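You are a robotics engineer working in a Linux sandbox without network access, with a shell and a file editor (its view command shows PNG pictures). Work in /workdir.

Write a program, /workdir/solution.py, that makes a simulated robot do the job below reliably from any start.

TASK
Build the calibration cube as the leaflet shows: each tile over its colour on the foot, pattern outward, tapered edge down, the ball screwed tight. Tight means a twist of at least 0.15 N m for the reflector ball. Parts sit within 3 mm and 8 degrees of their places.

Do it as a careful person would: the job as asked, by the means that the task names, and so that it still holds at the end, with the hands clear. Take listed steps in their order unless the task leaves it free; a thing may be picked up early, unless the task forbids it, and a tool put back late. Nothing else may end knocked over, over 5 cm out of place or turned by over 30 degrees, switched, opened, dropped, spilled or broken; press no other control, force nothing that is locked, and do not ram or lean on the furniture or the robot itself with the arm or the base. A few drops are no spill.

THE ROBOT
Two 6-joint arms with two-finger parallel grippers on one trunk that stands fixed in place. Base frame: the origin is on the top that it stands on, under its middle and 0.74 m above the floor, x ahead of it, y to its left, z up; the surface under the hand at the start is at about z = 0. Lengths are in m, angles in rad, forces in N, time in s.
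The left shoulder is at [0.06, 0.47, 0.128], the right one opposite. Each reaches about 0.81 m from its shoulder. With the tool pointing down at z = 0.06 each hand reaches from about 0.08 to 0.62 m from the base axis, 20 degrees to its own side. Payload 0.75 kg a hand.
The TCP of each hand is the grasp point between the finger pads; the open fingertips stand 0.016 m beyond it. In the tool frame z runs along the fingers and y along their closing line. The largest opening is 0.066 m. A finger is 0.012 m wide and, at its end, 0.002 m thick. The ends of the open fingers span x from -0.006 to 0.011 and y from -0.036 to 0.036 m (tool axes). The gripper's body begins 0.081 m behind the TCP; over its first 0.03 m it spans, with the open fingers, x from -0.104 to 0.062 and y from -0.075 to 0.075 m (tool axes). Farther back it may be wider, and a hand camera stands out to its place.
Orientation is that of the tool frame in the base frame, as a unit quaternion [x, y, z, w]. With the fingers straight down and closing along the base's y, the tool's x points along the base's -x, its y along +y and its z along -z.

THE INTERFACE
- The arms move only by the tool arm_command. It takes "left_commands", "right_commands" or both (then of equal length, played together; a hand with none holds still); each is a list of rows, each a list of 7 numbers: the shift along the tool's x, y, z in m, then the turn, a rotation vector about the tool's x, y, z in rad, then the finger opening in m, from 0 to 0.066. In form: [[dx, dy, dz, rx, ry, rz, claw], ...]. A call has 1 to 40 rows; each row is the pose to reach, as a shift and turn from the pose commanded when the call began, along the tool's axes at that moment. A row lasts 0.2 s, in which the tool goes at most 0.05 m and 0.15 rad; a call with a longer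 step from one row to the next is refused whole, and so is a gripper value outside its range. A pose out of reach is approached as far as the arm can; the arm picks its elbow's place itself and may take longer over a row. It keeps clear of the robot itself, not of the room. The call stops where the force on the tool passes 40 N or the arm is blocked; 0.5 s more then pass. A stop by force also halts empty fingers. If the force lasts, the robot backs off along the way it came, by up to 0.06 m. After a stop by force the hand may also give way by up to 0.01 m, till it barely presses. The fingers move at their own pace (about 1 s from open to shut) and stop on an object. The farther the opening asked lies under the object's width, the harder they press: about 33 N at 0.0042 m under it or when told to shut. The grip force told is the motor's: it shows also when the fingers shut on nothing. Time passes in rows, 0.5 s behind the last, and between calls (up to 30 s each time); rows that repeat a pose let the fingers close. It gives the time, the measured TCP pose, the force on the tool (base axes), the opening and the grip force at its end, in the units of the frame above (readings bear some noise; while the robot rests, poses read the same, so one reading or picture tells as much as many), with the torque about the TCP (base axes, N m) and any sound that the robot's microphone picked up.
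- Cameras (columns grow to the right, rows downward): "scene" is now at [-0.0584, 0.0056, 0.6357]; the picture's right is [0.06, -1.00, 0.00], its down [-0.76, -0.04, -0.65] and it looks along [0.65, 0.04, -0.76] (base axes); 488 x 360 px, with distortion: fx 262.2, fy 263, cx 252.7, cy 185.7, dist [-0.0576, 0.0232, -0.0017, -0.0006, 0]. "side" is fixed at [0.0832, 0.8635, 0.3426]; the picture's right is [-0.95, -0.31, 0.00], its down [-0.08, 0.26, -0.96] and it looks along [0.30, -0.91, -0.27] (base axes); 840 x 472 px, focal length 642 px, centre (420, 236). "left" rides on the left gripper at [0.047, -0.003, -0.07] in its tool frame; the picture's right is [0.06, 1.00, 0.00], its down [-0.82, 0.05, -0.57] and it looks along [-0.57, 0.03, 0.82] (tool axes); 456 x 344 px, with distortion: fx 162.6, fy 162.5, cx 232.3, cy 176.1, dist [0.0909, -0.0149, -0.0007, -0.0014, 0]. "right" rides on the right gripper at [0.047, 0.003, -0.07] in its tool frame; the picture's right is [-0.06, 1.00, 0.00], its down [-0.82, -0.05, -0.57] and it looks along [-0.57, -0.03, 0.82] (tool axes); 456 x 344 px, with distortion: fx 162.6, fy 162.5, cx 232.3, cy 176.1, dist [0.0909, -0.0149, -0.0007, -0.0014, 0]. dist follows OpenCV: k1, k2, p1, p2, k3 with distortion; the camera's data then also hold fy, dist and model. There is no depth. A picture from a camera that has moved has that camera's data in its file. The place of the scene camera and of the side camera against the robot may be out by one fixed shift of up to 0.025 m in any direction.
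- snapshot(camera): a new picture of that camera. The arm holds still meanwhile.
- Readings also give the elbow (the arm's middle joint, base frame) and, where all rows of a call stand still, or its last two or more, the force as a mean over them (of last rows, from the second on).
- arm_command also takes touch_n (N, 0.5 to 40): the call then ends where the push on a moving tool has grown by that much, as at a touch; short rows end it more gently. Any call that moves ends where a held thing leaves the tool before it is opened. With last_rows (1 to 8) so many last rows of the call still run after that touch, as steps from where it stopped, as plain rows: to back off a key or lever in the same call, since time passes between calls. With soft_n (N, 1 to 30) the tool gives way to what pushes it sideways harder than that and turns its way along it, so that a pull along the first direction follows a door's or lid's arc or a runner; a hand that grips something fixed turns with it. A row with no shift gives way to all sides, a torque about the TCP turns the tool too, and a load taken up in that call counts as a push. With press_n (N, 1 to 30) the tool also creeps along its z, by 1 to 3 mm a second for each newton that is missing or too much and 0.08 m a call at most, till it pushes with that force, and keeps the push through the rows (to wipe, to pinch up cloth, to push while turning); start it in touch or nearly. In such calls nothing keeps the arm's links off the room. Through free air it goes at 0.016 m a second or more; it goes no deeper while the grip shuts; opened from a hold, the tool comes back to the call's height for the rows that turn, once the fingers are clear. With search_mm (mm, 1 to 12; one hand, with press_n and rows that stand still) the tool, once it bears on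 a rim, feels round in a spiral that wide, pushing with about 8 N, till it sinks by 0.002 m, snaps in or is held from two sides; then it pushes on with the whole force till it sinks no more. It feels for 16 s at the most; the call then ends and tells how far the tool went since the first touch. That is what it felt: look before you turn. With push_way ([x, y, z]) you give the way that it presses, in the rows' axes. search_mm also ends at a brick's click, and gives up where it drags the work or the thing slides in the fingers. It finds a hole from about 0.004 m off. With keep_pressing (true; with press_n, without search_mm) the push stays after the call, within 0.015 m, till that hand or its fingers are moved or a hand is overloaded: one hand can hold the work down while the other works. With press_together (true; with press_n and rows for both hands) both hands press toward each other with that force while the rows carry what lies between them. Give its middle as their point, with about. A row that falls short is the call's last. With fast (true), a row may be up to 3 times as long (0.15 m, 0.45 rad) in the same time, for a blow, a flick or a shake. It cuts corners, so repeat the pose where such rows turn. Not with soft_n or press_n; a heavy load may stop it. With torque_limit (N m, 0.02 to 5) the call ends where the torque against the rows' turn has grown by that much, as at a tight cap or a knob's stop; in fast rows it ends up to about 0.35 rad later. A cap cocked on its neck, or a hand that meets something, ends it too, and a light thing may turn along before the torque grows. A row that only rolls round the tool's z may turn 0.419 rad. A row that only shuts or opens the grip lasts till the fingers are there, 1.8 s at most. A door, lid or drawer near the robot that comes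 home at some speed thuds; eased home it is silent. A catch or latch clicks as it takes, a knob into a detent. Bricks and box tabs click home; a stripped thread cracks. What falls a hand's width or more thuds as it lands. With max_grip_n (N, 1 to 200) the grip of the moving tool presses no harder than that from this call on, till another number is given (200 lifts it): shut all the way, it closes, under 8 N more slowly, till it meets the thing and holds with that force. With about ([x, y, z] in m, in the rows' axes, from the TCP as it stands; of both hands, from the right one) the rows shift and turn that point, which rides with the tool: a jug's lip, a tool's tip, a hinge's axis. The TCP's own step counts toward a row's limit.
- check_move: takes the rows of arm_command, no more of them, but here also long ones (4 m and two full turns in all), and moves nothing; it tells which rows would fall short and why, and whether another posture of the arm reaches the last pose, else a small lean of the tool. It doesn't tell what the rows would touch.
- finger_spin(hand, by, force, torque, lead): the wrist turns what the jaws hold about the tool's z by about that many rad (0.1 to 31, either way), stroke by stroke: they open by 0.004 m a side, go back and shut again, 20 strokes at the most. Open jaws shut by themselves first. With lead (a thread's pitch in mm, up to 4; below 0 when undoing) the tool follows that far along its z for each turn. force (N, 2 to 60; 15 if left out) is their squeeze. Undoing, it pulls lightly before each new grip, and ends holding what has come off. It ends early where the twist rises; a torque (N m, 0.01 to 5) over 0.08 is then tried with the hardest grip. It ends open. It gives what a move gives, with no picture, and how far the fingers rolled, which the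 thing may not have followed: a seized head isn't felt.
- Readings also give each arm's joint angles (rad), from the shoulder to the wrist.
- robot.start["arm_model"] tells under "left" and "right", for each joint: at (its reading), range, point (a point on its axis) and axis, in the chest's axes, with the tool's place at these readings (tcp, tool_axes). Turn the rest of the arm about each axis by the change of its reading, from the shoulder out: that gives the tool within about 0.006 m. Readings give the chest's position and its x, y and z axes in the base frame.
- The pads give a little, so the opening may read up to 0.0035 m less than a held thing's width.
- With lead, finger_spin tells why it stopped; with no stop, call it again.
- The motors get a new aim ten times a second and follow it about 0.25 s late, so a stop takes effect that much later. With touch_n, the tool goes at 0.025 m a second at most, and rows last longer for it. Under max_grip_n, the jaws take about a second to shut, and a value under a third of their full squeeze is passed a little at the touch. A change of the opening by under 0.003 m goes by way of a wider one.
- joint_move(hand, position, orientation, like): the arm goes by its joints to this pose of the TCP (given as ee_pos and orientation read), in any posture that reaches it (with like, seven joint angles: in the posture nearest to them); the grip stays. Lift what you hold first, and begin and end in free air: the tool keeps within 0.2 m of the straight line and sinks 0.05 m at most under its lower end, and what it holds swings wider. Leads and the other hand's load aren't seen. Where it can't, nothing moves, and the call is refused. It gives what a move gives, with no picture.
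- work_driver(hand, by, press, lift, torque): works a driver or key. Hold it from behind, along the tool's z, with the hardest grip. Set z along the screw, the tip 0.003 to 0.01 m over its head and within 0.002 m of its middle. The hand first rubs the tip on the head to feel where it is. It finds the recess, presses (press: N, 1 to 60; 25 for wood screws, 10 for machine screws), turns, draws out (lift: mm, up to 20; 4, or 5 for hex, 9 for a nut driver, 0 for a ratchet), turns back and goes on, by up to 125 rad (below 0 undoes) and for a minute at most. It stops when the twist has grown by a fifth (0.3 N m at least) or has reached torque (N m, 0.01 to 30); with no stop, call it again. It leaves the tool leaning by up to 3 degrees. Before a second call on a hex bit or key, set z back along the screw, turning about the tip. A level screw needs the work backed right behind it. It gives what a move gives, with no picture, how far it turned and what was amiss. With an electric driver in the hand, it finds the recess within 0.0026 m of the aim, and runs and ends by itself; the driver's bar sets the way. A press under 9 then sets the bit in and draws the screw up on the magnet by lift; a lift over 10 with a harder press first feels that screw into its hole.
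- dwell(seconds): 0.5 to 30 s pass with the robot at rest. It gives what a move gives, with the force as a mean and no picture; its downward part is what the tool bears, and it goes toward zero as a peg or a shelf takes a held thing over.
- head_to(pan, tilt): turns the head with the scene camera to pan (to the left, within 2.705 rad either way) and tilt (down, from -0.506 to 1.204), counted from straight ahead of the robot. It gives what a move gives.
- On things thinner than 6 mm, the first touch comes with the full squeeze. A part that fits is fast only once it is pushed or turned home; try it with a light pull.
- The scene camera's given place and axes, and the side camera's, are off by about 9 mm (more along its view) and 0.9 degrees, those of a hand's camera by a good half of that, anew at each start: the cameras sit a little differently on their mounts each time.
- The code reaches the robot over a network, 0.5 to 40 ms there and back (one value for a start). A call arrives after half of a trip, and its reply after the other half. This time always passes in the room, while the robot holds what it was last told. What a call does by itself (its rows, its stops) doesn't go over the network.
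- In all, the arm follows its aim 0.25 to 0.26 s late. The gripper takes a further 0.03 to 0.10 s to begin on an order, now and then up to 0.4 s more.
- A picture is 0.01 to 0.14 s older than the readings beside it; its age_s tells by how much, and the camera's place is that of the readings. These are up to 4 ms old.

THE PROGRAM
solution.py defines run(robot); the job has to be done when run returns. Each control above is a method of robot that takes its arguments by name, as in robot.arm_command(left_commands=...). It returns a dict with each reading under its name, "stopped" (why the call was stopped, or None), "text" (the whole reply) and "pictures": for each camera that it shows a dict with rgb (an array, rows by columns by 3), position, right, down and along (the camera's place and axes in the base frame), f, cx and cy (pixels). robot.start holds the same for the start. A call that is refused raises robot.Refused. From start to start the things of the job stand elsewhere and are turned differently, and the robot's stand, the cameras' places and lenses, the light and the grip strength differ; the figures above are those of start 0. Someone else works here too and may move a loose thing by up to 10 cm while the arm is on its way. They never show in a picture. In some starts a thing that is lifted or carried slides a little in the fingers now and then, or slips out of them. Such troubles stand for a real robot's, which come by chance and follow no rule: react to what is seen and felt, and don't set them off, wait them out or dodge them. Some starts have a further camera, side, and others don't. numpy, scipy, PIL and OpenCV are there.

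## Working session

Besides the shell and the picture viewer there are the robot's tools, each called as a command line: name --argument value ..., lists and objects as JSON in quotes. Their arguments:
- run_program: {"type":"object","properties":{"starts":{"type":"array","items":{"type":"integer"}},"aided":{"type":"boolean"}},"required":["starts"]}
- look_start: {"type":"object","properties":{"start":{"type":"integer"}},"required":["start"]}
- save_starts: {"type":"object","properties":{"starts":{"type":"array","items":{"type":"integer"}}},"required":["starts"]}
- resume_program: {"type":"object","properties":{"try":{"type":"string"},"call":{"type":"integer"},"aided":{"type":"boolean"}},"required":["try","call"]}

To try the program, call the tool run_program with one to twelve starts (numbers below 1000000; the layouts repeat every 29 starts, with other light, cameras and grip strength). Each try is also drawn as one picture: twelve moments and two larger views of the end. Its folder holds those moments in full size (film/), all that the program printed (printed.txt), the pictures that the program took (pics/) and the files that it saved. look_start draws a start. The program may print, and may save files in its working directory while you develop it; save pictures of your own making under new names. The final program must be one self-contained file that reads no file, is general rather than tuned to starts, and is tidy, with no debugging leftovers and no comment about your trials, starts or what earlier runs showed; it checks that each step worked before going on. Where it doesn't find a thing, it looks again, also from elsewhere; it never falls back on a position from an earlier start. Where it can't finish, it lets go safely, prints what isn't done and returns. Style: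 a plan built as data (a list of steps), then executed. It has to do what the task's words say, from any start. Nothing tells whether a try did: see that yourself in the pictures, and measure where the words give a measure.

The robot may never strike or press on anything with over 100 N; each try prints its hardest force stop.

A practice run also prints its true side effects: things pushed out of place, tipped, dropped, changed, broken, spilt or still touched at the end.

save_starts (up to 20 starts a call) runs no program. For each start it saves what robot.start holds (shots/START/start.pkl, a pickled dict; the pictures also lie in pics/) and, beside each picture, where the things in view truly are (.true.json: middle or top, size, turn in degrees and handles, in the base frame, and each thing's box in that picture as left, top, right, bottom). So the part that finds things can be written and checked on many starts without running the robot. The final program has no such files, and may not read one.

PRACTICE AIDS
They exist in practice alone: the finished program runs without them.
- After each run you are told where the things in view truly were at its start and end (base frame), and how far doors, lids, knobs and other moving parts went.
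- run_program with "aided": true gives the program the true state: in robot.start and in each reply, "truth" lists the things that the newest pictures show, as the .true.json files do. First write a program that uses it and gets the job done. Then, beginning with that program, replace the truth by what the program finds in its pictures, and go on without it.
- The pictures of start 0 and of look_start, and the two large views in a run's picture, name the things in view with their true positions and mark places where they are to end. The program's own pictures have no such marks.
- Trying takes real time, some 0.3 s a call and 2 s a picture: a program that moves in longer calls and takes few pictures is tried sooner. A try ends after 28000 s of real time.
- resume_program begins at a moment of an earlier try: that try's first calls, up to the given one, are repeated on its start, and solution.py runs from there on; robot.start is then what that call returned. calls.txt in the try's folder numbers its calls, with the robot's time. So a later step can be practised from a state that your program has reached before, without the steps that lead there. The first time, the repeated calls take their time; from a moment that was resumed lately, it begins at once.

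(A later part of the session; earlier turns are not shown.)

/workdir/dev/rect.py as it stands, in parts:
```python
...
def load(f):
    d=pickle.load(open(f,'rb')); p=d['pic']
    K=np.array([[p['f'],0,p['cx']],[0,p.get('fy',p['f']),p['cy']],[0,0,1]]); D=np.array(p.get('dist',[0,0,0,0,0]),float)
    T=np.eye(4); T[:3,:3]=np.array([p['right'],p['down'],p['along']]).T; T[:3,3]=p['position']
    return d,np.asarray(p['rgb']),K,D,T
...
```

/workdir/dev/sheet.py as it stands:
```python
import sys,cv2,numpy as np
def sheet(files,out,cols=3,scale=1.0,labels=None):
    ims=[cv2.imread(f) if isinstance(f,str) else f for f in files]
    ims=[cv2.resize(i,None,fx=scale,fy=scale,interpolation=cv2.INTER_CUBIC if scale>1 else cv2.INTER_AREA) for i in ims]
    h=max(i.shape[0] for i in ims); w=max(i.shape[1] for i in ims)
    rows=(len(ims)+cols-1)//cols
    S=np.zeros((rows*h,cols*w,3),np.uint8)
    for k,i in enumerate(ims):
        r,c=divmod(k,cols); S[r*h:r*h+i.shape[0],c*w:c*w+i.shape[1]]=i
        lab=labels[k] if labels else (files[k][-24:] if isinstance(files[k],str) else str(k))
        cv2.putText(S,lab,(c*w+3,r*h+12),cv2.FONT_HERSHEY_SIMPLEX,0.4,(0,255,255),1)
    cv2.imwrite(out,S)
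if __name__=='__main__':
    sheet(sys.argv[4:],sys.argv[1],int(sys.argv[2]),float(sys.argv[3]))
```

```bash
cd /workdir && cat dev/e_ins.py; cat dev/e_spin.py; cat dev/vis.py
```

```text
@dataclass(eq=False)
class Part:
    name: str
    model: list
    seat: np.ndarray
    pose: np.ndarray = None
    hold: np.ndarray = None
def pinch(p,yaw,lean=0): return shift(*np.array(p)*MM)@turn(z=yaw)@turn(y=lean)@DOWN@inv(PAD)
class Job:
    def __init__(s,robot):
        s.robot=robot; s.L,s.R=Arm(robot,'left'),Arm(robot,'right'); TR={t['name']:t for t in robot.start['truth']}
        s.foot=true_pose(TR['target foot'])@turn(z=np.pi/2); s.built=[]
        s.frame=Part('frame',FRAME,shift(z=.06),true_pose(TR['cube frame']))
        s.lid=Part('lid',LID,shift(z=.052),true_pose(TR['cube lid']))
        s.ball=Part('ball',BALL,shift(z=.071),true_pose(TR['reflector ball']))
        s.tiles={c:Part(c,TILES[c],turn(z=k*np.pi/2)@shift(.025,0,.006),true_pose(TR[c+' marker tile'])@turn(z=-np.pi/2)) for k,c in enumerate(COLOURS)}
        s.holder=true_pose(TR['tile holder'])@turn(z=-np.pi/2)
    def travel(s,arm,T,z=0.2,**k):
        a=arm.tool; up=shift(z=max(0,z-a[2,3]))@a
        path=(arm.line(arm.aim,up) or [])
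        top=arm.posture(shift(z=max(0,z-T[2,3]))@T)
        if top is None: top=arm.posture(T)
        arm.follow(path+[top]+arm.line(top,T),**k)
    def park(s,arm): s.travel(arm,shift(0.32,0.5*np.sign(arm.shoulder[1]),0.24)@DOWN)
    def calib(s,arm):
        s.travel(arm,shift(0.25,0.3*np.sign(arm.shoulder[1]),0.24)@DOWN)
        pic=arm.look(); m=finger_model(arm.width)
        r=fit(lambda x:[(pic,[(m,inv(MOUNT[arm.side]@step(x)))],1)],spread((4,4,6),0.5),(40,25,14,7,3)); arm.mount=MOUNT[arm.side]@step(r.x)
        for yaw,lean,z in ((0,0,.2),(90,0,.2),(90,25,.2)):
            T=s.foot@shift(z=z)@turn(z=-np.sign(arm.shoulder[1])*yaw*DEG)@turn(y=-lean*DEG)@DOWN
            if arm.posture(T) is None: continue
            s.travel(arm,T); s.sight(arm,True)
        s.park(arm)
    def sight(s,arm,wide=False):
        pic=arm.look(); part=arm.held; fr=s.frame in s.built
        def views(x):
            C=inv(arm.tool@step(x[:6])@arm.mount); sc=[(FOOT,C@s.foot)]
            if part: sc.append((part.model,inv(arm.mount)@PAD@step(x[6:12])@inv(PAD)@part.hold))
            if fr:
                F=C@s.frame.pose@step(x[12:18]); sc.append((FRAME,F)); n=len(sc); sc+=[(p.model,F@p.seat) for p in s.built if p is not s.frame]
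            else: n=len(sc)
            return [(pic,sc+[arm.fingers()],n)]
        r=fit(views,np.r_[spread(8,3) if wide else spread(2,0.7),spread((3,.5,4),(1.5,3,1)),spread((.5,.5,1),(.5,.5,2))],(40,25,14,7,3) if wide else (20,12,7,3))
        if r.good(0,.6): arm.learn(arm.tool@step(r.x[:6]))
        if part: part.hold=PAD@step(r.x[6:12])@inv(PAD)@part.hold
        if fr: s.frame.pose=s.frame.pose@step(r.x[12:18])
    def locate(s,arm,part,prior,reaches):
        pic=arm.look(); C=inv(arm.camera); T=part.pose
        extra=(lambda x:[(HOLDER,C@T@step(x)@inv(T0)@s.holder)]) if part.name in COLOURS else (lambda x:[]); T0=shift(*-np.r_[0,0,0])@part.first
        r=fit(lambda x:[(pic,[(part.model,C@T@step(x)),arm.fingers(),*extra(x)],1)],prior,reaches); part.pose=T@step(r.x)
    def pick(s,arm,part,G,opening):
        part.first=part.pose; arm.opening=opening
        s.travel(arm,shift(z=0.07)@part.pose@G); s.locate(arm,part,spread((10,10,4),(1,1,3)),(40,25,14,7,3))
        arm.glide(shift(z=0.04)@part.pose@G); s.locate(arm,part,spread(2,.7),(14,7,3))
        arm.glide(shift(z=0.002)@part.pose@G); s.locate(arm,part,spread(1.5,.5),(14,7,3)); print('at',pp(inv(part.pose@G)@arm.tool))
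        arm.glide(part.pose@G); print('at',pp(inv(part.pose@G)@arm.tool))
        arm.grip(0); part.hold=inv(arm.tool)@part.pose; arm.held=part; print('width',arm.width)
        arm.glide(shift(z=0.025)@arm.tool)
    def to(s,arm,part,goal,h,free=True,off=(0,0),look=True):
        st=arm.glide(shift(off[0]*MM,off[1]*MM,h*MM)@goal()@inv(part.hold),free); pre=gap(goal(),arm.tool@part.hold)
        if look: s.sight(arm)
        miss=gap(goal(),arm.tool@part.hold)
        print('to',h,st or '','read',mmdeg(pre),'seen',mmdeg(miss),'F',arm.reply[arm.side+'_wrist_force'],[l for l in arm.reply['text'].split('\n') if 'heard' in l])
        return miss
    def thread(s,arm,part,goal,entry,depth=5):
        s.to(arm,part,goal,entry+12)
        for off in [(0,0),(0,0),(.7,0),(-.7,0),(0,.7),(0,-.7)]:
            for k in range(3):
                m=s.to(arm,part,goal,entry+5)
                if norm(m[:2])<.8*MM: break
            m=s.to(arm,part,goal,entry-depth,False,off)
            if m[2]<(entry-1.8)*MM: print('  ENTERED'); return
            print('  BLOCKED')
        raise Trouble('blocked')
    def release(s,arm,part,opening):
        arm.grip(opening); print([l for l in arm.reply['text'].split('\n') if 'heard' in l]); arm.held=None; s.built.append(part)
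        arm.go(shift(z=0.03)@arm.tool,pace=0.005); 
def run(robot):
    J=Job(robot); L,R=J.L,J.R; J.park(L); J.park(R); J.calib(L); J.calib(R)
    # frame
    p=J.frame; k=round(wrap(-yaw_of(p.pose))/(np.pi/2)); p.pose=p.pose@turn(z=k*np.pi/2)
    J.pick(L,p,pinch((-24,0,26),0),WIDE); goal=lambda:J.foot@p.seat@turn(z=-np.pi/2)
    J.travel(L,shift(z=.1)@goal()@inv(p.hold),z=.21); J.sight(L); J.to(L,p,goal,88); J.thread(L,p,goal,9,7)
    J.to(L,p,goal,-3,False); p.pose=J.foot@p.seat; J.release(L,p,WIDE); L.go(shift(z=.05)@L.tool); J.sight(L); print('frame',pp(inv(J.foot)@p.pose),truth_of('frame')); J.park(L)
    for c in ('green','red','yellow','blue'):
        p=J.tiles[c]; goal=lambda:J.frame.pose@p.seat
        G=pinch((0,0,30),np.pi); print('=====',c)
        J.pick(R,p,G,0.053); J.travel(R,shift(z=.085)@goal()@inv(p.hold),z=.21); J.sight(R)
        J.thread(R,p,goal,50); J.to(R,p,goal,38,False,look=False); J.to(R,p,goal,27,False); J.release(R,p,0.053); J.sight(R); print(truth_of(c,'frame'))
    J.park(R)
    p=J.lid; k=round(wrap(-yaw_of(p.pose))/(np.pi/2)); p.pose=p.pose@turn(z=k*np.pi/2); print('===== lid')
    J.pick(L,p,pinch((0,0,12),0),0.036); goal=lambda:J.frame.pose@p.seat@turn(z=-np.pi/2)
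    J.travel(L,shift(z=.05)@goal()@inv(p.hold),z=.2); J.sight(L); J.thread(L,p,goal,26.5); J.thread(L,p,goal,4,6)
    J.release(L,p,0.036); J.sight(L); print(truth_of('lid','frame'))
    p=J.ball; p.pose=shift(*p.pose[:3,3]); print('===== ball')
    J.pick(L,p,pinch((0,0,7),0)@shift(x=0.003),0.04); goal=lambda:J.foot@shift(z=.131)@turn(z=-np.pi/2)
    J.travel(L,shift(z=.03)@goal()@inv(p.hold),z=.2); J.sight(L); J.to(L,p,goal,20); J.to(L,p,goal,13); J.to(L,p,goal,13); J.to(L,p,goal,2,False); print(truth_of('ball','lid'))

@dataclass(eq=False)
class Part:
    name: str
    model: list
    seat: np.ndarray
    pose: np.ndarray = None
    hold: np.ndarray = None
def pinch(p,yaw,lean=0): return shift(*np.array(p)*MM)@turn(z=yaw)@turn(y=lean)@DOWN@inv(PAD)
class Job:
    def __init__(s,robot):
        s.robot=robot; s.L,s.R=Arm(robot,'left'),Arm(robot,'right'); TR={t['name']:t for t in robot.start['truth']}
        s.foot=true_pose(TR['target foot'])@turn(z=np.pi/2); s.built=[]
        s.frame=Part('frame',FRAME,shift(z=.06),true_pose(TR['cube frame']))
        s.lid=Part('lid',LID,shift(z=.052),true_pose(TR['cube lid']))
        s.ball=Part('ball',BALL,shift(z=.071),true_pose(TR['reflector ball']))
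        s.tiles={c:Part(c,TILES[c],turn(z=k*np.pi/2)@shift(.025,0,.006),true_pose(TR[c+' marker tile'])@turn(z=-np.pi/2)) for k,c in enumerate(COLOURS)}
        s.holder=true_pose(TR['tile holder'])@turn(z=-np.pi/2)
    def travel(s,arm,T,z=0.2,**k):
        a=arm.tool; up=shift(z=max(0,z-a[2,3]))@a
        path=(arm.line(arm.aim,up) or [])
        top=arm.posture(shift(z=max(0,z-T[2,3]))@T)
        if top is None: top=arm.posture(T)
        arm.follow(path+[top]+arm.line(top,T),**k)
    def park(s,arm): s.travel(arm,shift(0.32,0.5*np.sign(arm.shoulder[1]),0.24)@DOWN)
    def calib(s,arm):
        s.travel(arm,shift(0.25,0.3*np.sign(arm.shoulder[1]),0.24)@DOWN)
        pic=arm.look(); m=finger_model(arm.width)
        r=fit(lambda x:[(pic,[(m,inv(MOUNT[arm.side]@step(x)))],1)],spread((4,4,6),0.5),(40,25,14,7,3)); arm.mount=MOUNT[arm.side]@step(r.x)
        for yaw,lean,z in ((0,0,.2),(90,0,.2),(90,25,.2)):
            T=s.foot@shift(z=z)@turn(z=-np.sign(arm.shoulder[1])*yaw*DEG)@turn(y=-lean*DEG)@DOWN
            if arm.posture(T) is None: continue
            s.travel(arm,T); s.sight(arm,True)
        s.park(arm)
    def sight(s,arm,wide=False):
        pic=arm.look(); part=arm.held; fr=s.frame in s.built
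        def views(x):
            C=inv(arm.tool@step(x[:6])@arm.mount); sc=[(FOOT,C@s.foot)]
            if part: sc.append((part.model,inv(arm.mount)@PAD@step(x[6:12])@inv(PAD)@part.hold))
            if fr:
                F=C@s.frame.pose@step(x[12:18]); sc.append((FRAME,F)); n=len(sc); sc+=[(p.model,F@p.seat) for p in s.built if p is not s.frame]
            else: n=len(sc)
            return [(pic,sc+[arm.fingers()],n)]
        r=fit(views,np.r_[spread(8,3) if wide else spread(2,0.7),spread((3,.5,4),(1.5,3,1)),spread((.5,.5,1),(.5,.5,2))],(40,25,14,7,3) if wide else (20,12,7,3))
        if r.good(0,.6): arm.learn(arm.tool@step(r.x[:6]))
        if part: part.hold=PAD@step(r.x[6:12])@inv(PAD)@part.hold
        if fr: s.frame.pose=s.frame.pose@step(r.x[12:18])
    def locate(s,arm,part,prior,reaches):
        pic=arm.look(); C=inv(arm.camera); T=part.pose
        extra=(lambda x:[(HOLDER,C@T@step(x)@inv(T0)@s.holder)]) if part.name in COLOURS else (lambda x:[]); T0=shift(*-np.r_[0,0,0])@part.first
        r=fit(lambda x:[(pic,[(part.model,C@T@step(x)),arm.fingers(),*extra(x)],1)],prior,reaches); part.pose=T@step(r.x)
    def pick(s,arm,part,G,opening):
        part.first=part.pose; arm.opening=opening
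        s.travel(arm,shift(z=0.07)@part.pose@G); s.locate(arm,part,spread((10,10,4),(1,1,3)),(40,25,14,7,3))
        arm.glide(shift(z=0.04)@part.pose@G); s.locate(arm,part,spread(2,.7),(14,7,3))
        arm.glide(shift(z=0.002)@part.pose@G); s.locate(arm,part,spread(1.5,.5),(14,7,3)); print('at',pp(inv(part.pose@G)@arm.tool))
        arm.glide(part.pose@G); print('at',pp(inv(part.pose@G)@arm.tool))
        arm.grip(0); part.hold=inv(arm.tool)@part.pose; arm.held=part; print('width',arm.width)
        arm.glide(shift(z=0.025)@arm.tool)
    def to(s,arm,part,goal,h,free=True,off=(0,0),look=True):
        st=arm.glide(shift(off[0]*MM,off[1]*MM,h*MM)@goal()@inv(part.hold),free); pre=gap(goal(),arm.tool@part.hold)
        if look: s.sight(arm)
        miss=gap(goal(),arm.tool@part.hold)
        print('to',h,st or '','read',mmdeg(pre),'seen',mmdeg(miss),'F',arm.reply[arm.side+'_wrist_force'],[l for l in arm.reply['text'].split('\n') if 'heard' in l])
        return miss
    def thread(s,arm,part,goal,entry,depth=5):
        s.to(arm,part,goal,entry+12)
        for off in [(0,0),(0,0),(.7,0),(-.7,0),(0,.7),(0,-.7)]:
            for k in range(3):
                m=s.to(arm,part,goal,entry+5)
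                if norm(m[:2])<.8*MM: break
            m=s.to(arm,part,goal,entry-depth,False,off)
            if m[2]<(entry-1.8)*MM: print('  ENTERED'); return
            print('  BLOCKED')
        raise Trouble('blocked')
    def release(s,arm,part,opening):
        arm.grip(opening); print([l for l in arm.reply['text'].split('\n') if 'heard' in l]); arm.held=None; s.built.append(part)
        arm.go(shift(z=0.03)@arm.tool,pace=0.005); 
def run(robot):
    J=Job.__new__(Job); J.robot=robot; L=Arm(robot,'left'); L.mount=MOUNT['left']@step(np.r_[np.array([1.29,-1.47,4.29])*MM,np.array([-.08,.11,-.27])*DEG])
    J.foot=shift(0.238,-0.022,0); J.frame=Part('frame',FRAME,shift(z=.06),J.foot@shift(z=.06))
    J.built=[J.frame,Part('lid',LID,shift(z=.052))]+[Part(c,TILES[c],turn(z=k*np.pi/2)@shift(.025,0,.006)) for k,c in enumerate(COLOURS)]
    p=Part('ball',BALL,shift(z=.071)); G=pinch((0,0,7),0)@shift(x=0.003); p.hold=inv(G); L.held=p; L.opening=0
    J.sight(L,True); J.sight(L); L.aim=L.posture(shift(z=-.004)@L.tool,L.joints)
    print('ball',pp(inv(J.foot)@L.tool@p.hold),pp(p.hold))
    ball=L.tool@p.hold; L.grip(0.034); L.held=None; G=pinch((0,0,6.5),0)@shift(x=0.001)
    yaw0=yaw_of(ball); h=ball[2,3]
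    def at(a,h): return J.foot@shift(z=h)@turn(z=yaw0+a)@G
    def arc(a,b,h0,h1,**k):
        path=[L.aim]; n=int(abs(b-a)/.1)+1
        for u in np.arange(1,n+1)/n: path.append(L.posture(at(a+(b-a)*u,h0+(h1-h0)*min(1,u*4)),path[-1]))
        return L.send(path[1:],**k)
    def say(t): r=L.reply; print('  ',t,r['stopped'] or '','F',r['left_wrist_force'],'Mz',r['left_torque'][2],'w',r['left_width'],r['left_gripper_force'],'z',round(L.tool[2,3]*1000,1),'lag6',round((L.aim[5]-L.joints[5])*1000),[l for l in r['text'].split('\n') if 'heard' in l])
    arc(0,1.2,h,h); tight=0
    for k in range(24):
        L.glide(at(1.2,h)); L.grip(0,max_grip_n=16); say('shut')
        st=arc(1.2,-1.2,h,h-.008,torque_limit=0.25); say('turn'); a=yaw_of(L.tool@inv(G))-yaw0; a=wrap(a)
        L.go(at(a,h)); L.grip(0.034); arc(a,1.2,h,h)
        if k%3==0 or st:
            pic=L.look()
            def views(x):
                C=inv(L.tool@step(x[:6])@L.mount)@J.foot
                return [(pic,[(FOOT,C),(BALL,C@shift(z=h+x[6]))]+[(q.model,C@shift(z=.06)@(q.seat if q is not J.frame else np.eye(4))) for q in J.built]+[L.fingers()],2)]
            r=fit(views,np.r_[spread(3,1),2*MM]); h+=r.x[6]; J.foot=L.tool@inv(L.tool@step(r.x[:6]))@J.foot; J.foot=shift(*J.foot[:2,3],0)@turn(z=yaw_of(J.foot)); print(k,'h',h*1000,truth_of('ball','foot'))
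        else: h-=.00038
        if st:
            tight+=1
            if tight==3: break
    L.go(shift(z=.04)@L.tool)
import glob,pickle,os,sys,time,json
_src=''.join(open(f).read() for f in sorted(glob.glob('/workdir/src/[1-9]*.py')))
exec(compile(_src,'/workdir/view/_all.py','exec'),globals()); open('/workdir/view/_all.py','w').write(_src)
sys.path.insert(0,'/workdir/dev')
from sheet import sheet
np.set_printoptions(precision=3,suppress=True,linewidth=190)
def loadp(f):
    d=pickle.load(open(f,'rb')); return Picture(d['pic']),d
def ee(r,h): return pose(r[h+'_ee_pos'],Rotation.from_quat(r[h+'_orientation']).as_matrix())
def mmdeg(v): return np.r_[v[:3]*1000,np.degrees(v[3:6])]
def draw(pic,scene,count=1,zoom=1,gamma=0.7,crop=None,reach=3):
    im=(255*(pic.rgb[...,::-1]/255)**gamma).astype(np.uint8)
    im=cv2.resize(im,None,fx=zoom,fy=zoom,interpolation=cv2.INTER_CUBIC); allp=[]
    for k in range(count):
        P,n,at,ok=trace(pic,scene,k,reach)
        uv=pic.project(carry(scene[k][1],P)); m=np.abs((uv*n).sum(1)-at); allp.append(uv)
        for p,o,e in zip(uv,ok,m):
            cv2.circle(im,tuple(int(round(((c+.5)*zoom-.5)*16)) for c in p),int(16*max(1,zoom*.5)),(0,255,0) if o and e<1.3 else (0,0,255) if not o else (255,0,255),-1,cv2.LINE_AA,4)
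    if crop is True:
        a=np.vstack(allp); crop=(*(a.min(0)-25).clip(0),*(a.max(0)+25)) if len(a) else None
    if crop is not None: im=im[int(crop[1]*zoom):int(crop[3]*zoom),int(crop[0]*zoom):int(crop[2]*zoom)]
    return im
```

View /workdir/start0/pics/000_scene.png

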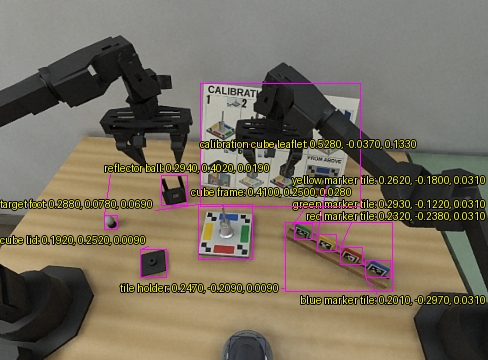

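```bash
cd /workdir && ls runs/018_start0 runs/018_start0/* | head -50; cat dev/e_park.py dev/layouts.py dev/t_paint.py dev/sheet.py; python3 -c "
import pickle
d=pickle.load(open('runs/018_start0/s000_survey_scene.pkl','rb'))
for k,v in d['pic'].items(): print(k, v if k!='rgb' else v.shape)
for t in d['truth']: print(t)
"; python3 dev/layouts.py; nproc; free -g
```

```text
runs/018_start0/calls.txt
runs/018_start0/film.png
runs/018_start0/printed.txt
runs/018_start0/s000_survey_scene.pkl
runs/018_start0/s000_survey_scene.png
runs/018_start0/s001_look_left.pkl
runs/018_start0/s001_look_left.png
runs/018_start0/s002_look_right.pkl
runs/018_start0/s002_look_right.png
runs/018_start0/solution.py

runs/018_start0:
calls.txt
film
film.png
pics
printed.txt
s000_survey_scene.pkl
s000_survey_scene.png
s001_look_left.pkl
s001_look_left.png
s002_look_right.pkl
s002_look_right.png
solution.py

runs/018_start0/film:
00_0s.png
01_0s.png
02_7s.png
03_7s.png
04_7s.png
05_7s.png
06_8s.png
07_8s.png
08_8s.png
09_8s.png
10_9s.png
11_9s.png

runs/018_start0/pics:
000_left.json
000_left.png
000_right.json
000_right.png
000_scene.json
000_scene.png
000_side.json
000_side.png
005_scene.json
005_scene.png

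def run(robot):
    arms=[Arm(robot,'left'),Arm(robot,'right')]
    for A in arms:
        s=np.sign(A.shoulder[1]); q=A.posture(shift(0.33,0.52*s,0.24)@DOWN); print(q, A.shoulder, A.axes, A.points)
        A.follow([q])
    robot.head_to(pan=0,tilt=1.05); keep(robot,'scene','survey')
    for A in arms: A.look()
import json,glob,pickle,numpy as np
for s in range(40):
    T={}
    for f in glob.glob(f'shots/{s}/pics/*.true.json'):
        for t in json.load(open(f))['things']: T[t['name']]=t
    st=pickle.load(open(f'shots/{s}/start.pkl','rb'))
    o=f"{s:2d} "
    for n in ['target foot','cube frame','cube lid','reflector ball','tile holder','calibration cube leaflet']:
        t=T.get(n)
        o+=f"{n.split()[-1][:4]}({t['centre'][0]:.2f},{t['centre'][1]:+.2f},{t['yaw']:4.0f}) " if t else n+' none '
    o+=' '+''.join(c[0] for c in sorted(['red','green','blue','yellow'],key=lambda c:T[c+' marker tile']['centre'][1]))
    o+=' '+' '.join(f"{T[c+' marker tile']['yaw']:.0f}" for c in ['red','green','blue','yellow'])
    o+=' side' if 'side' in st['pictures'] else ''
    print(o)
from vis import *
ims=[]
def show(pic):
    m=paints_of(pic); im=np.zeros(pic.rgb.shape,np.uint8)
    for k,v in m.items(): im[v]=PAINT[k] if k!='ball' else (255,0,255)
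    ims.extend([pic.rgb[...,::-1].astype(np.uint8),im[...,::-1].copy()])
for s in (1,5,9,14):
    show(Picture(pickle.load(open(f'shots/{s}/start.pkl','rb'))['pictures']['scene']))
for n in ('072','020'): show(loadp(glob.glob(f'runs/014_start2/s{n}*.pkl')[0])[0])
sheet(ims,'view/a.png',4,0.5)
import sys,cv2,numpy as np
def sheet(files,out,cols=3,scale=1.0,labels=None):
    ims=[cv2.imread(f) if isinstance(f,str) else f for f in files]
    ims=[cv2.resize(i,None,fx=scale,fy=scale,interpolation=cv2.INTER_CUBIC if scale>1 else cv2.INTER_AREA) for i in ims]
    h=max(i.shape[0] for i in ims); w=max(i.shape[1] for i in ims)
    rows=(len(ims)+cols-1)//cols
    S=np.zeros((rows*h,cols*w,3),np.uint8)
    for k,i in enumerate(ims):
        r,c=divmod(k,cols); S[r*h:r*h+i.shape[0],c*w:c*w+i.shape[1]]=i
        lab=labels[k] if labels else (files[k][-24:] if isinstance(files[k],str) else str(k))
        cv2.putText(S,lab,(c*w+3,r*h+12),cv2.FONT_HERSHEY_SIMPLEX,0.4,(0,255,255),1)
    cv2.imwrite(out,S)
if __name__=='__main__':
    sheet(sys.argv[4:],sys.argv[1],int(sys.argv[2]),float(sys.argv[3]))
position [-7.470e-02  1.000e-04  6.187e-01]
right [ 0.0013 -1.      0.    ]
down [-0.867  -0.0012 -0.4983]
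along [ 4.983e-01  7.000e-04 -8.670e-01]
f 262.2
cx 252.7
cy 185.7
fy 263.0
dist [-0.0576  0.0232 -0.0017 -0.0006  0.    ]
model radial
age_s 0.076
rgb (360, 488, 3)
{'name': 'cube frame', 'centre': [0.41, 0.25, 0.028], 'size': [0.059, 0.059, 0.056], 'yaw': 109.0, 'tilt': 0, 'foot_top_z': [0.0, 0.056]}
{'name': 'red marker tile', 'centre': [0.232, -0.238, 0.031], 'size': [0.043, 0.004, 0.05], 'yaw': -118.0, 'tilt': 0, 'foot_top_z': [0.006, 0.056]}
{'name': 'green marker tile', 'centre': [0.293, -0.122, 0.031], 'size': [0.043, 0.004, 0.05], 'yaw': -118.0, 'tilt': 0, 'foot_top_z': [0.006, 0.056]}
{'name': 'blue marker tile', 'centre': [0.201, -0.297, 0.031], 'size': [0.043, 0.004, 0.05], 'yaw': -118.0, 'tilt': 0, 'foot_top_z': [0.006, 0.056]}
{'name': 'yellow marker tile', 'centre': [0.262, -0.18, 0.031], 'size': [0.043, 0.004, 0.05], 'yaw': -118.0, 'tilt': 0, 'foot_top_z': [0.006, 0.056]}
{'name': 'cube lid', 'centre': [0.192, 0.252, 0.009], 'size': [0.059, 0.059, 0.019], 'yaw': 110.0, 'tilt': 0, 'foot_top_z': [0.0, 0.019]}
{'name': 'reflector ball', 'centre': [0.294, 0.402, 0.019], 'size': [0.025, 0.025, 0.038], 'yaw': 178.0, 'tilt': 0, 'foot_top_z': [0.0, 0.038]}
{'name': 'tile holder', 'centre': [0.247, -0.209, 0.009], 'size': [0.27, 0.044, 0.018], 'yaw': -118.0, 'tilt': 0, 'foot_top_z': [0.0, 0.018]}
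 0 foot(0.29,+0.08, -90) fram(0.41,+0.25, 109) lid(0.19,+0.25, 110) ball(0.29,+0.40, 178) hold(0.25,-0.21,-118) leaf(0.53,-0.04, -97)  bryg -118 -118 -118 -118 side
 1 foot(0.24,-0.07, -90) fram(0.34,+0.17, 143) lid(0.22,+0.30, -93) ball(0.16,+0.12,  57) hold(0.23,-0.34, -75) leaf(0.50,-0.13, -90)  bryg -75 -75 -75 -75 side
 2 foot(0.24,-0.02, -90) fram(0.20,+0.13,-122) lid(0.31,+0.21,-124) ball(0.06,+0.21,-106) hold(0.20,-0.28, -71) leaf(0.49,-0.15, -90)  bryg -71 -71 -71 -71 side
 3 foot(0.29,-0.07, -90) fram(0.24,+0.26, -70) lid(0.36,+0.05,   1) ball(0.31,+0.20,-164) hold(0.25,-0.37,-116) leaf(0.55,-0.08, -89)  bryg -116 -116 -116 -116 side
 4 foot(0.34,-0.07, -90) fram(0.30,+0.11,-167) lid(0.17,+0.20, -41) ball(0.36,+0.23, 111) hold(0.30,-0.30, -95) leaf(0.59,+0.02, -91)  bryg -95 -95 -95 -95 side
 5 foot(0.34,-0.07, -90) fram(0.36,+0.23, 140) lid(0.15,-0.04,  41) ball(0.27,+0.04,  21) hold(0.25,-0.29,-116) leaf(0.54,-0.05, -88)  bryg -116 -116 -116 -116 side
 6 foot(0.29,+0.08, -90) fram(0.32,+0.30, -47) lid(0.36,-0.10, 160) ball(0.22,+0.26,  61) hold(0.22,-0.20, -62) leaf(0.55,+0.08, -89)  bryg -62 -62 -62 -62 side
 7 foot(0.29,-0.02, -90) fram(0.29,+0.18, 178) lid(0.31,-0.15,-104) ball(0.13,+0.23, 134) hold(0.23,-0.29, -93) leaf(0.55,-0.01, -89)  bryg -93 -93 -93 -93 side
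 8 foot(0.34,-0.02, -90) fram(0.20,+0.06, 105) lid(0.44,+0.20, 108) ball(0.37,+0.23,-113) hold(0.29,-0.26, -62) leaf(0.56,-0.11,-101)  bryg -62 -62 -62 -62 side
 9 foot(0.24,-0.02, -90) fram(0.18,+0.26,  33) lid(0.22,+0.16,  85) ball(0.10,+0.03, 131) hold(0.25,-0.30, -97) leaf(0.48,-0.07, -95)  bryg -97 -97 -97 -97 side
10 foot(0.29,-0.07, -90) fram(0.24,+0.12,-131) lid(0.20,+0.23,   3) ball(0.35,+0.20, 107) hold(0.21,-0.33, -77) leaf(0.53,-0.11, -98)  bryg -77 -77 -77 -77 side
11 foot(0.29,+0.03, -90) fram(0.24,+0.30, -92) lid(0.27,+0.21,-119) ball(0.35,+0.24, -70) hold(0.21,-0.23, -85) leaf(0.53,+0.13, -89)  bryg -85 -85 -85 -85 side
12 foot(0.34,+0.03, -90) fram(0.39,+0.16, -80) lid(0.37,-0.12, 102) ball(0.29,+0.17, -13) hold(0.26,-0.25, -97) leaf(0.60,+0.05, -90)  bryg -97 -97 -97 -97 side
13 foot(0.29,-0.02, -90) fram(0.25,+0.10, -19) lid(0.13,-0.01, -32) ball(0.30,+0.22,  62) hold(0.25,-0.27, -99) leaf(0.50,+0.04, -99)  bryg -99 -99 -99 -99 side
14 foot(0.19,+0.03, -90) fram(0.18,+0.24, 171) lid(-0.02,+0.15,-127) ball(0.10,+0.20,  72) hold(0.18,-0.25,-103) leaf(0.43,+0.02, -93)  bryg -103 -103 -103 -103 side
15 foot(0.24,-0.02, -90) fram(0.17,+0.15, -26) lid(0.43,+0.21, 133) ball(0.12,+0.01,  99) hold(0.26,-0.31,-106) leaf(0.46,-0.12, -98)  bryg -106 -106 -106 -106 side
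16 foot(0.24,+0.08, -90) fram(0.08,+0.22,  38) lid(0.30,+0.25,-157) ball(0.21,+0.21,-125) hold(0.29,-0.17, -76) leaf(0.48,+0.08, -96)  bryg -76 -76 -76 -76 side
17 foot(0.34,-0.07, -90) fram(0.15,+0.08,  -9) lid(0.29,+0.23, 155) ball(0.36,+0.06,   3) hold(0.26,-0.31,-100) leaf(0.52,+0.04, -90)  bryg -100 -100 -100 -100 side
18 foot(0.29,-0.07, -90) fram(0.27,+0.10,  85) lid(0.37,-0.21,  18) ball(0.30,+0.04,-153) hold(0.24,-0.34, -84) leaf(0.55,-0.09, -91)  bryg -84 -84 -84 -84 side
19 foot(0.29,+0.03, -90) fram(0.27,+0.30,-152) lid(0.14,+0.10,  92) ball(0.15,+0.19,  82) hold(0.24,-0.20, -93) leaf(0.52,+0.01, -89)  bryg -93 -93 -93 -93 side
20 foot(0.34,+0.03, -90) fram(0.32,+0.23, 168) lid(0.14,+0.06,  17) ball(0.40,+0.22, 120) hold(0.43,-0.23, -94) leaf(0.60,+0.02, -89)  bryg -94 -94 -94 -94 side
21 foot(0.19,-0.02, -90) fram(0.32,+0.22,-170) lid(0.15,+0.20,-173) ball(0.23,+0.09,-163) hold(0.17,-0.24, -62) leaf(0.44,-0.07, -85)  bryg -62 -62 -62 -62 side
22 foot(0.29,+0.03, -90) fram(0.23,+0.18,   7) lid(0.27,+0.29,  21) ball(0.41,+0.18, 174) hold(0.17,-0.22,-121) leaf(0.52,-0.08, -96)  bryg -121 -121 -121 -121 side
23 foot(0.34,-0.07, -90) fram(0.37,+0.13, 142) lid(0.26,-0.21,-138) ball(0.18,-0.02,  33) hold(0.40,-0.36, -80) leaf(0.58,-0.11, -91)  bryg -80 -80 -80 -80 side
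24 foot(0.29,-0.02, -90) fram(0.10,-0.04, -96) lid(0.45,+0.24,  97) ball(0.27,+0.09, 135) hold(0.33,-0.24,-112) leaf(0.53,-0.05, -91)  bryg -112 -112 -112 -112 side
25 foot(0.24,+0.03, -90) fram(0.15,+0.19,-176) lid(0.28,+0.41, -15) ball(0.32,+0.13,-171) hold(0.26,-0.27,-108) leaf(0.48,-0.01, -86)  bryg -108 -108 -108 -108 side
26 foot(0.34,+0.03, -90) fram(0.35,+0.26,-129) lid(0.12,+0.07, -68) ball(0.46,-0.04, 148) hold(0.32,-0.26, -75) leaf(0.60,-0.02, -88)  bryg -75 -75 -75 -75 side
27 foot(0.34,+0.03, -90) fram(0.37,+0.32, -97) lid(0.17,+0.02, 146) ball(0.25,+0.19,  39) hold(0.32,-0.26, -95) leaf(0.56,-0.04, -81)  bryg -95 -95 -95 -95 side
28 foot(0.29,+0.08, -90) fram(0.15,+0.07, 143) lid(0.25,+0.24, -54) ball(0.39,+0.37, -78) hold(0.22,-0.20, -79) leaf(0.51,+0.10, -83)  bryg -79 -79 -79 -79 side
29 foot(0.29,+0.08, -90) fram(0.41,+0.25, 109) lid(0.19,+0.25, 110) ball(0.29,+0.40, 178) hold(0.25,-0.21,-118) leaf(0.53,-0.04, -97)  bryg -118 -118 -118 -118 side
30 foot(0.24,-0.07, -90) fram(0.34,+0.17, 143) lid(0.22,+0.30, -93) ball(0.16,+0.12,  57) hold(0.23,-0.34, -75) leaf(0.50,-0.13, -90)  bryg -75 -75 -75 -75 side
31 foot(0.24,-0.02, -90) fram(0.20,+0.13,-122) lid(0.31,+0.21,-124) ball(0.06,+0.21,-106) hold(0.20,-0.28, -71) leaf(0.49,-0.15, -90)  bryg -71 -71 -71 -71 side
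32 foot(0.29,-0.07, -90) fram(0.24,+0.26, -70) lid(0.36,+0.05,   1) ball(0.31,+0.20,-164) hold(0.25,-0.37,-116) leaf(0.55,-0.08, -89)  bryg -116 -116 -116 -116 side
33 foot(0.34,-0.07, -90) fram(0.30,+0.11,-167) lid(0.17,+0.20, -41) ball(0.36,+0.23, 111) hold(0.30,-0.30, -95) leaf(0.59,+0.02, -91)  bryg -95 -95 -95 -95 side
34 foot(0.34,-0.07, -90) fram(0.36,+0.23, 140) lid(0.15,-0.04,  41) ball(0.27,+0.04,  21) hold(0.25,-0.29,-116) leaf(0.54,-0.05, -88)  bryg -116 -116 -116 -116 side
35 foot(0.29,+0.08, -90) fram(0.32,+0.30, -47) lid(0.36,-0.10, 160) ball(0.22,+0.26,  61) hold(0.22,-0.20, -62) leaf(0.55,+0.08, -89)  bryg -62 -62 -62 -62 side
36 foot(0.29,-0.02, -90) fram(0.29,+0.18, 178) lid(0.31,-0.15,-104) ball(0.13,+0.23, 134) hold(0.23,-0.29, -93) leaf(0.55,-0.01, -89)  bryg -93 -93 -93 -93 side
37 foot(0.34,-0.02, -90) fram(0.20,+0.06, 105) lid(0.44,+0.20, 108) ball(0.37,+0.23,-113) hold(0.29,-0.26, -62) leaf(0.56,-0.11,-101)  bryg -62 -62 -62 -62 side
38 foot(0.24,-0.02, -90) fram(0.18,+0.26,  33) lid(0.22,+0.16,  85) ball(0.10,+0.03, 131) hold(0.25,-0.30, -97) leaf(0.48,-0.07, -95)  bryg -97 -97 -97 -97 side
39 foot(0.29,-0.07, -90) fram(0.24,+0.12,-131) lid(0.20,+0.23,   3) ball(0.35,+0.20, 107) hold(0.21,-0.33, -77) leaf(0.53,-0.11, -98)  bryg -77 -77 -77 -77 side
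2
               total        used        free      shared  buff/cache   available
Mem:               3           0           3           0           0           3
Swap:              0           0           0
```

```bash
cd /workdir && python3 dev/sheet.py view/a.png 3 1.3 runs/018_start{0,5,6,8,14,16,18,20,23,24,25,26}/s000_survey_scene.png
```

```text
(no output)
```

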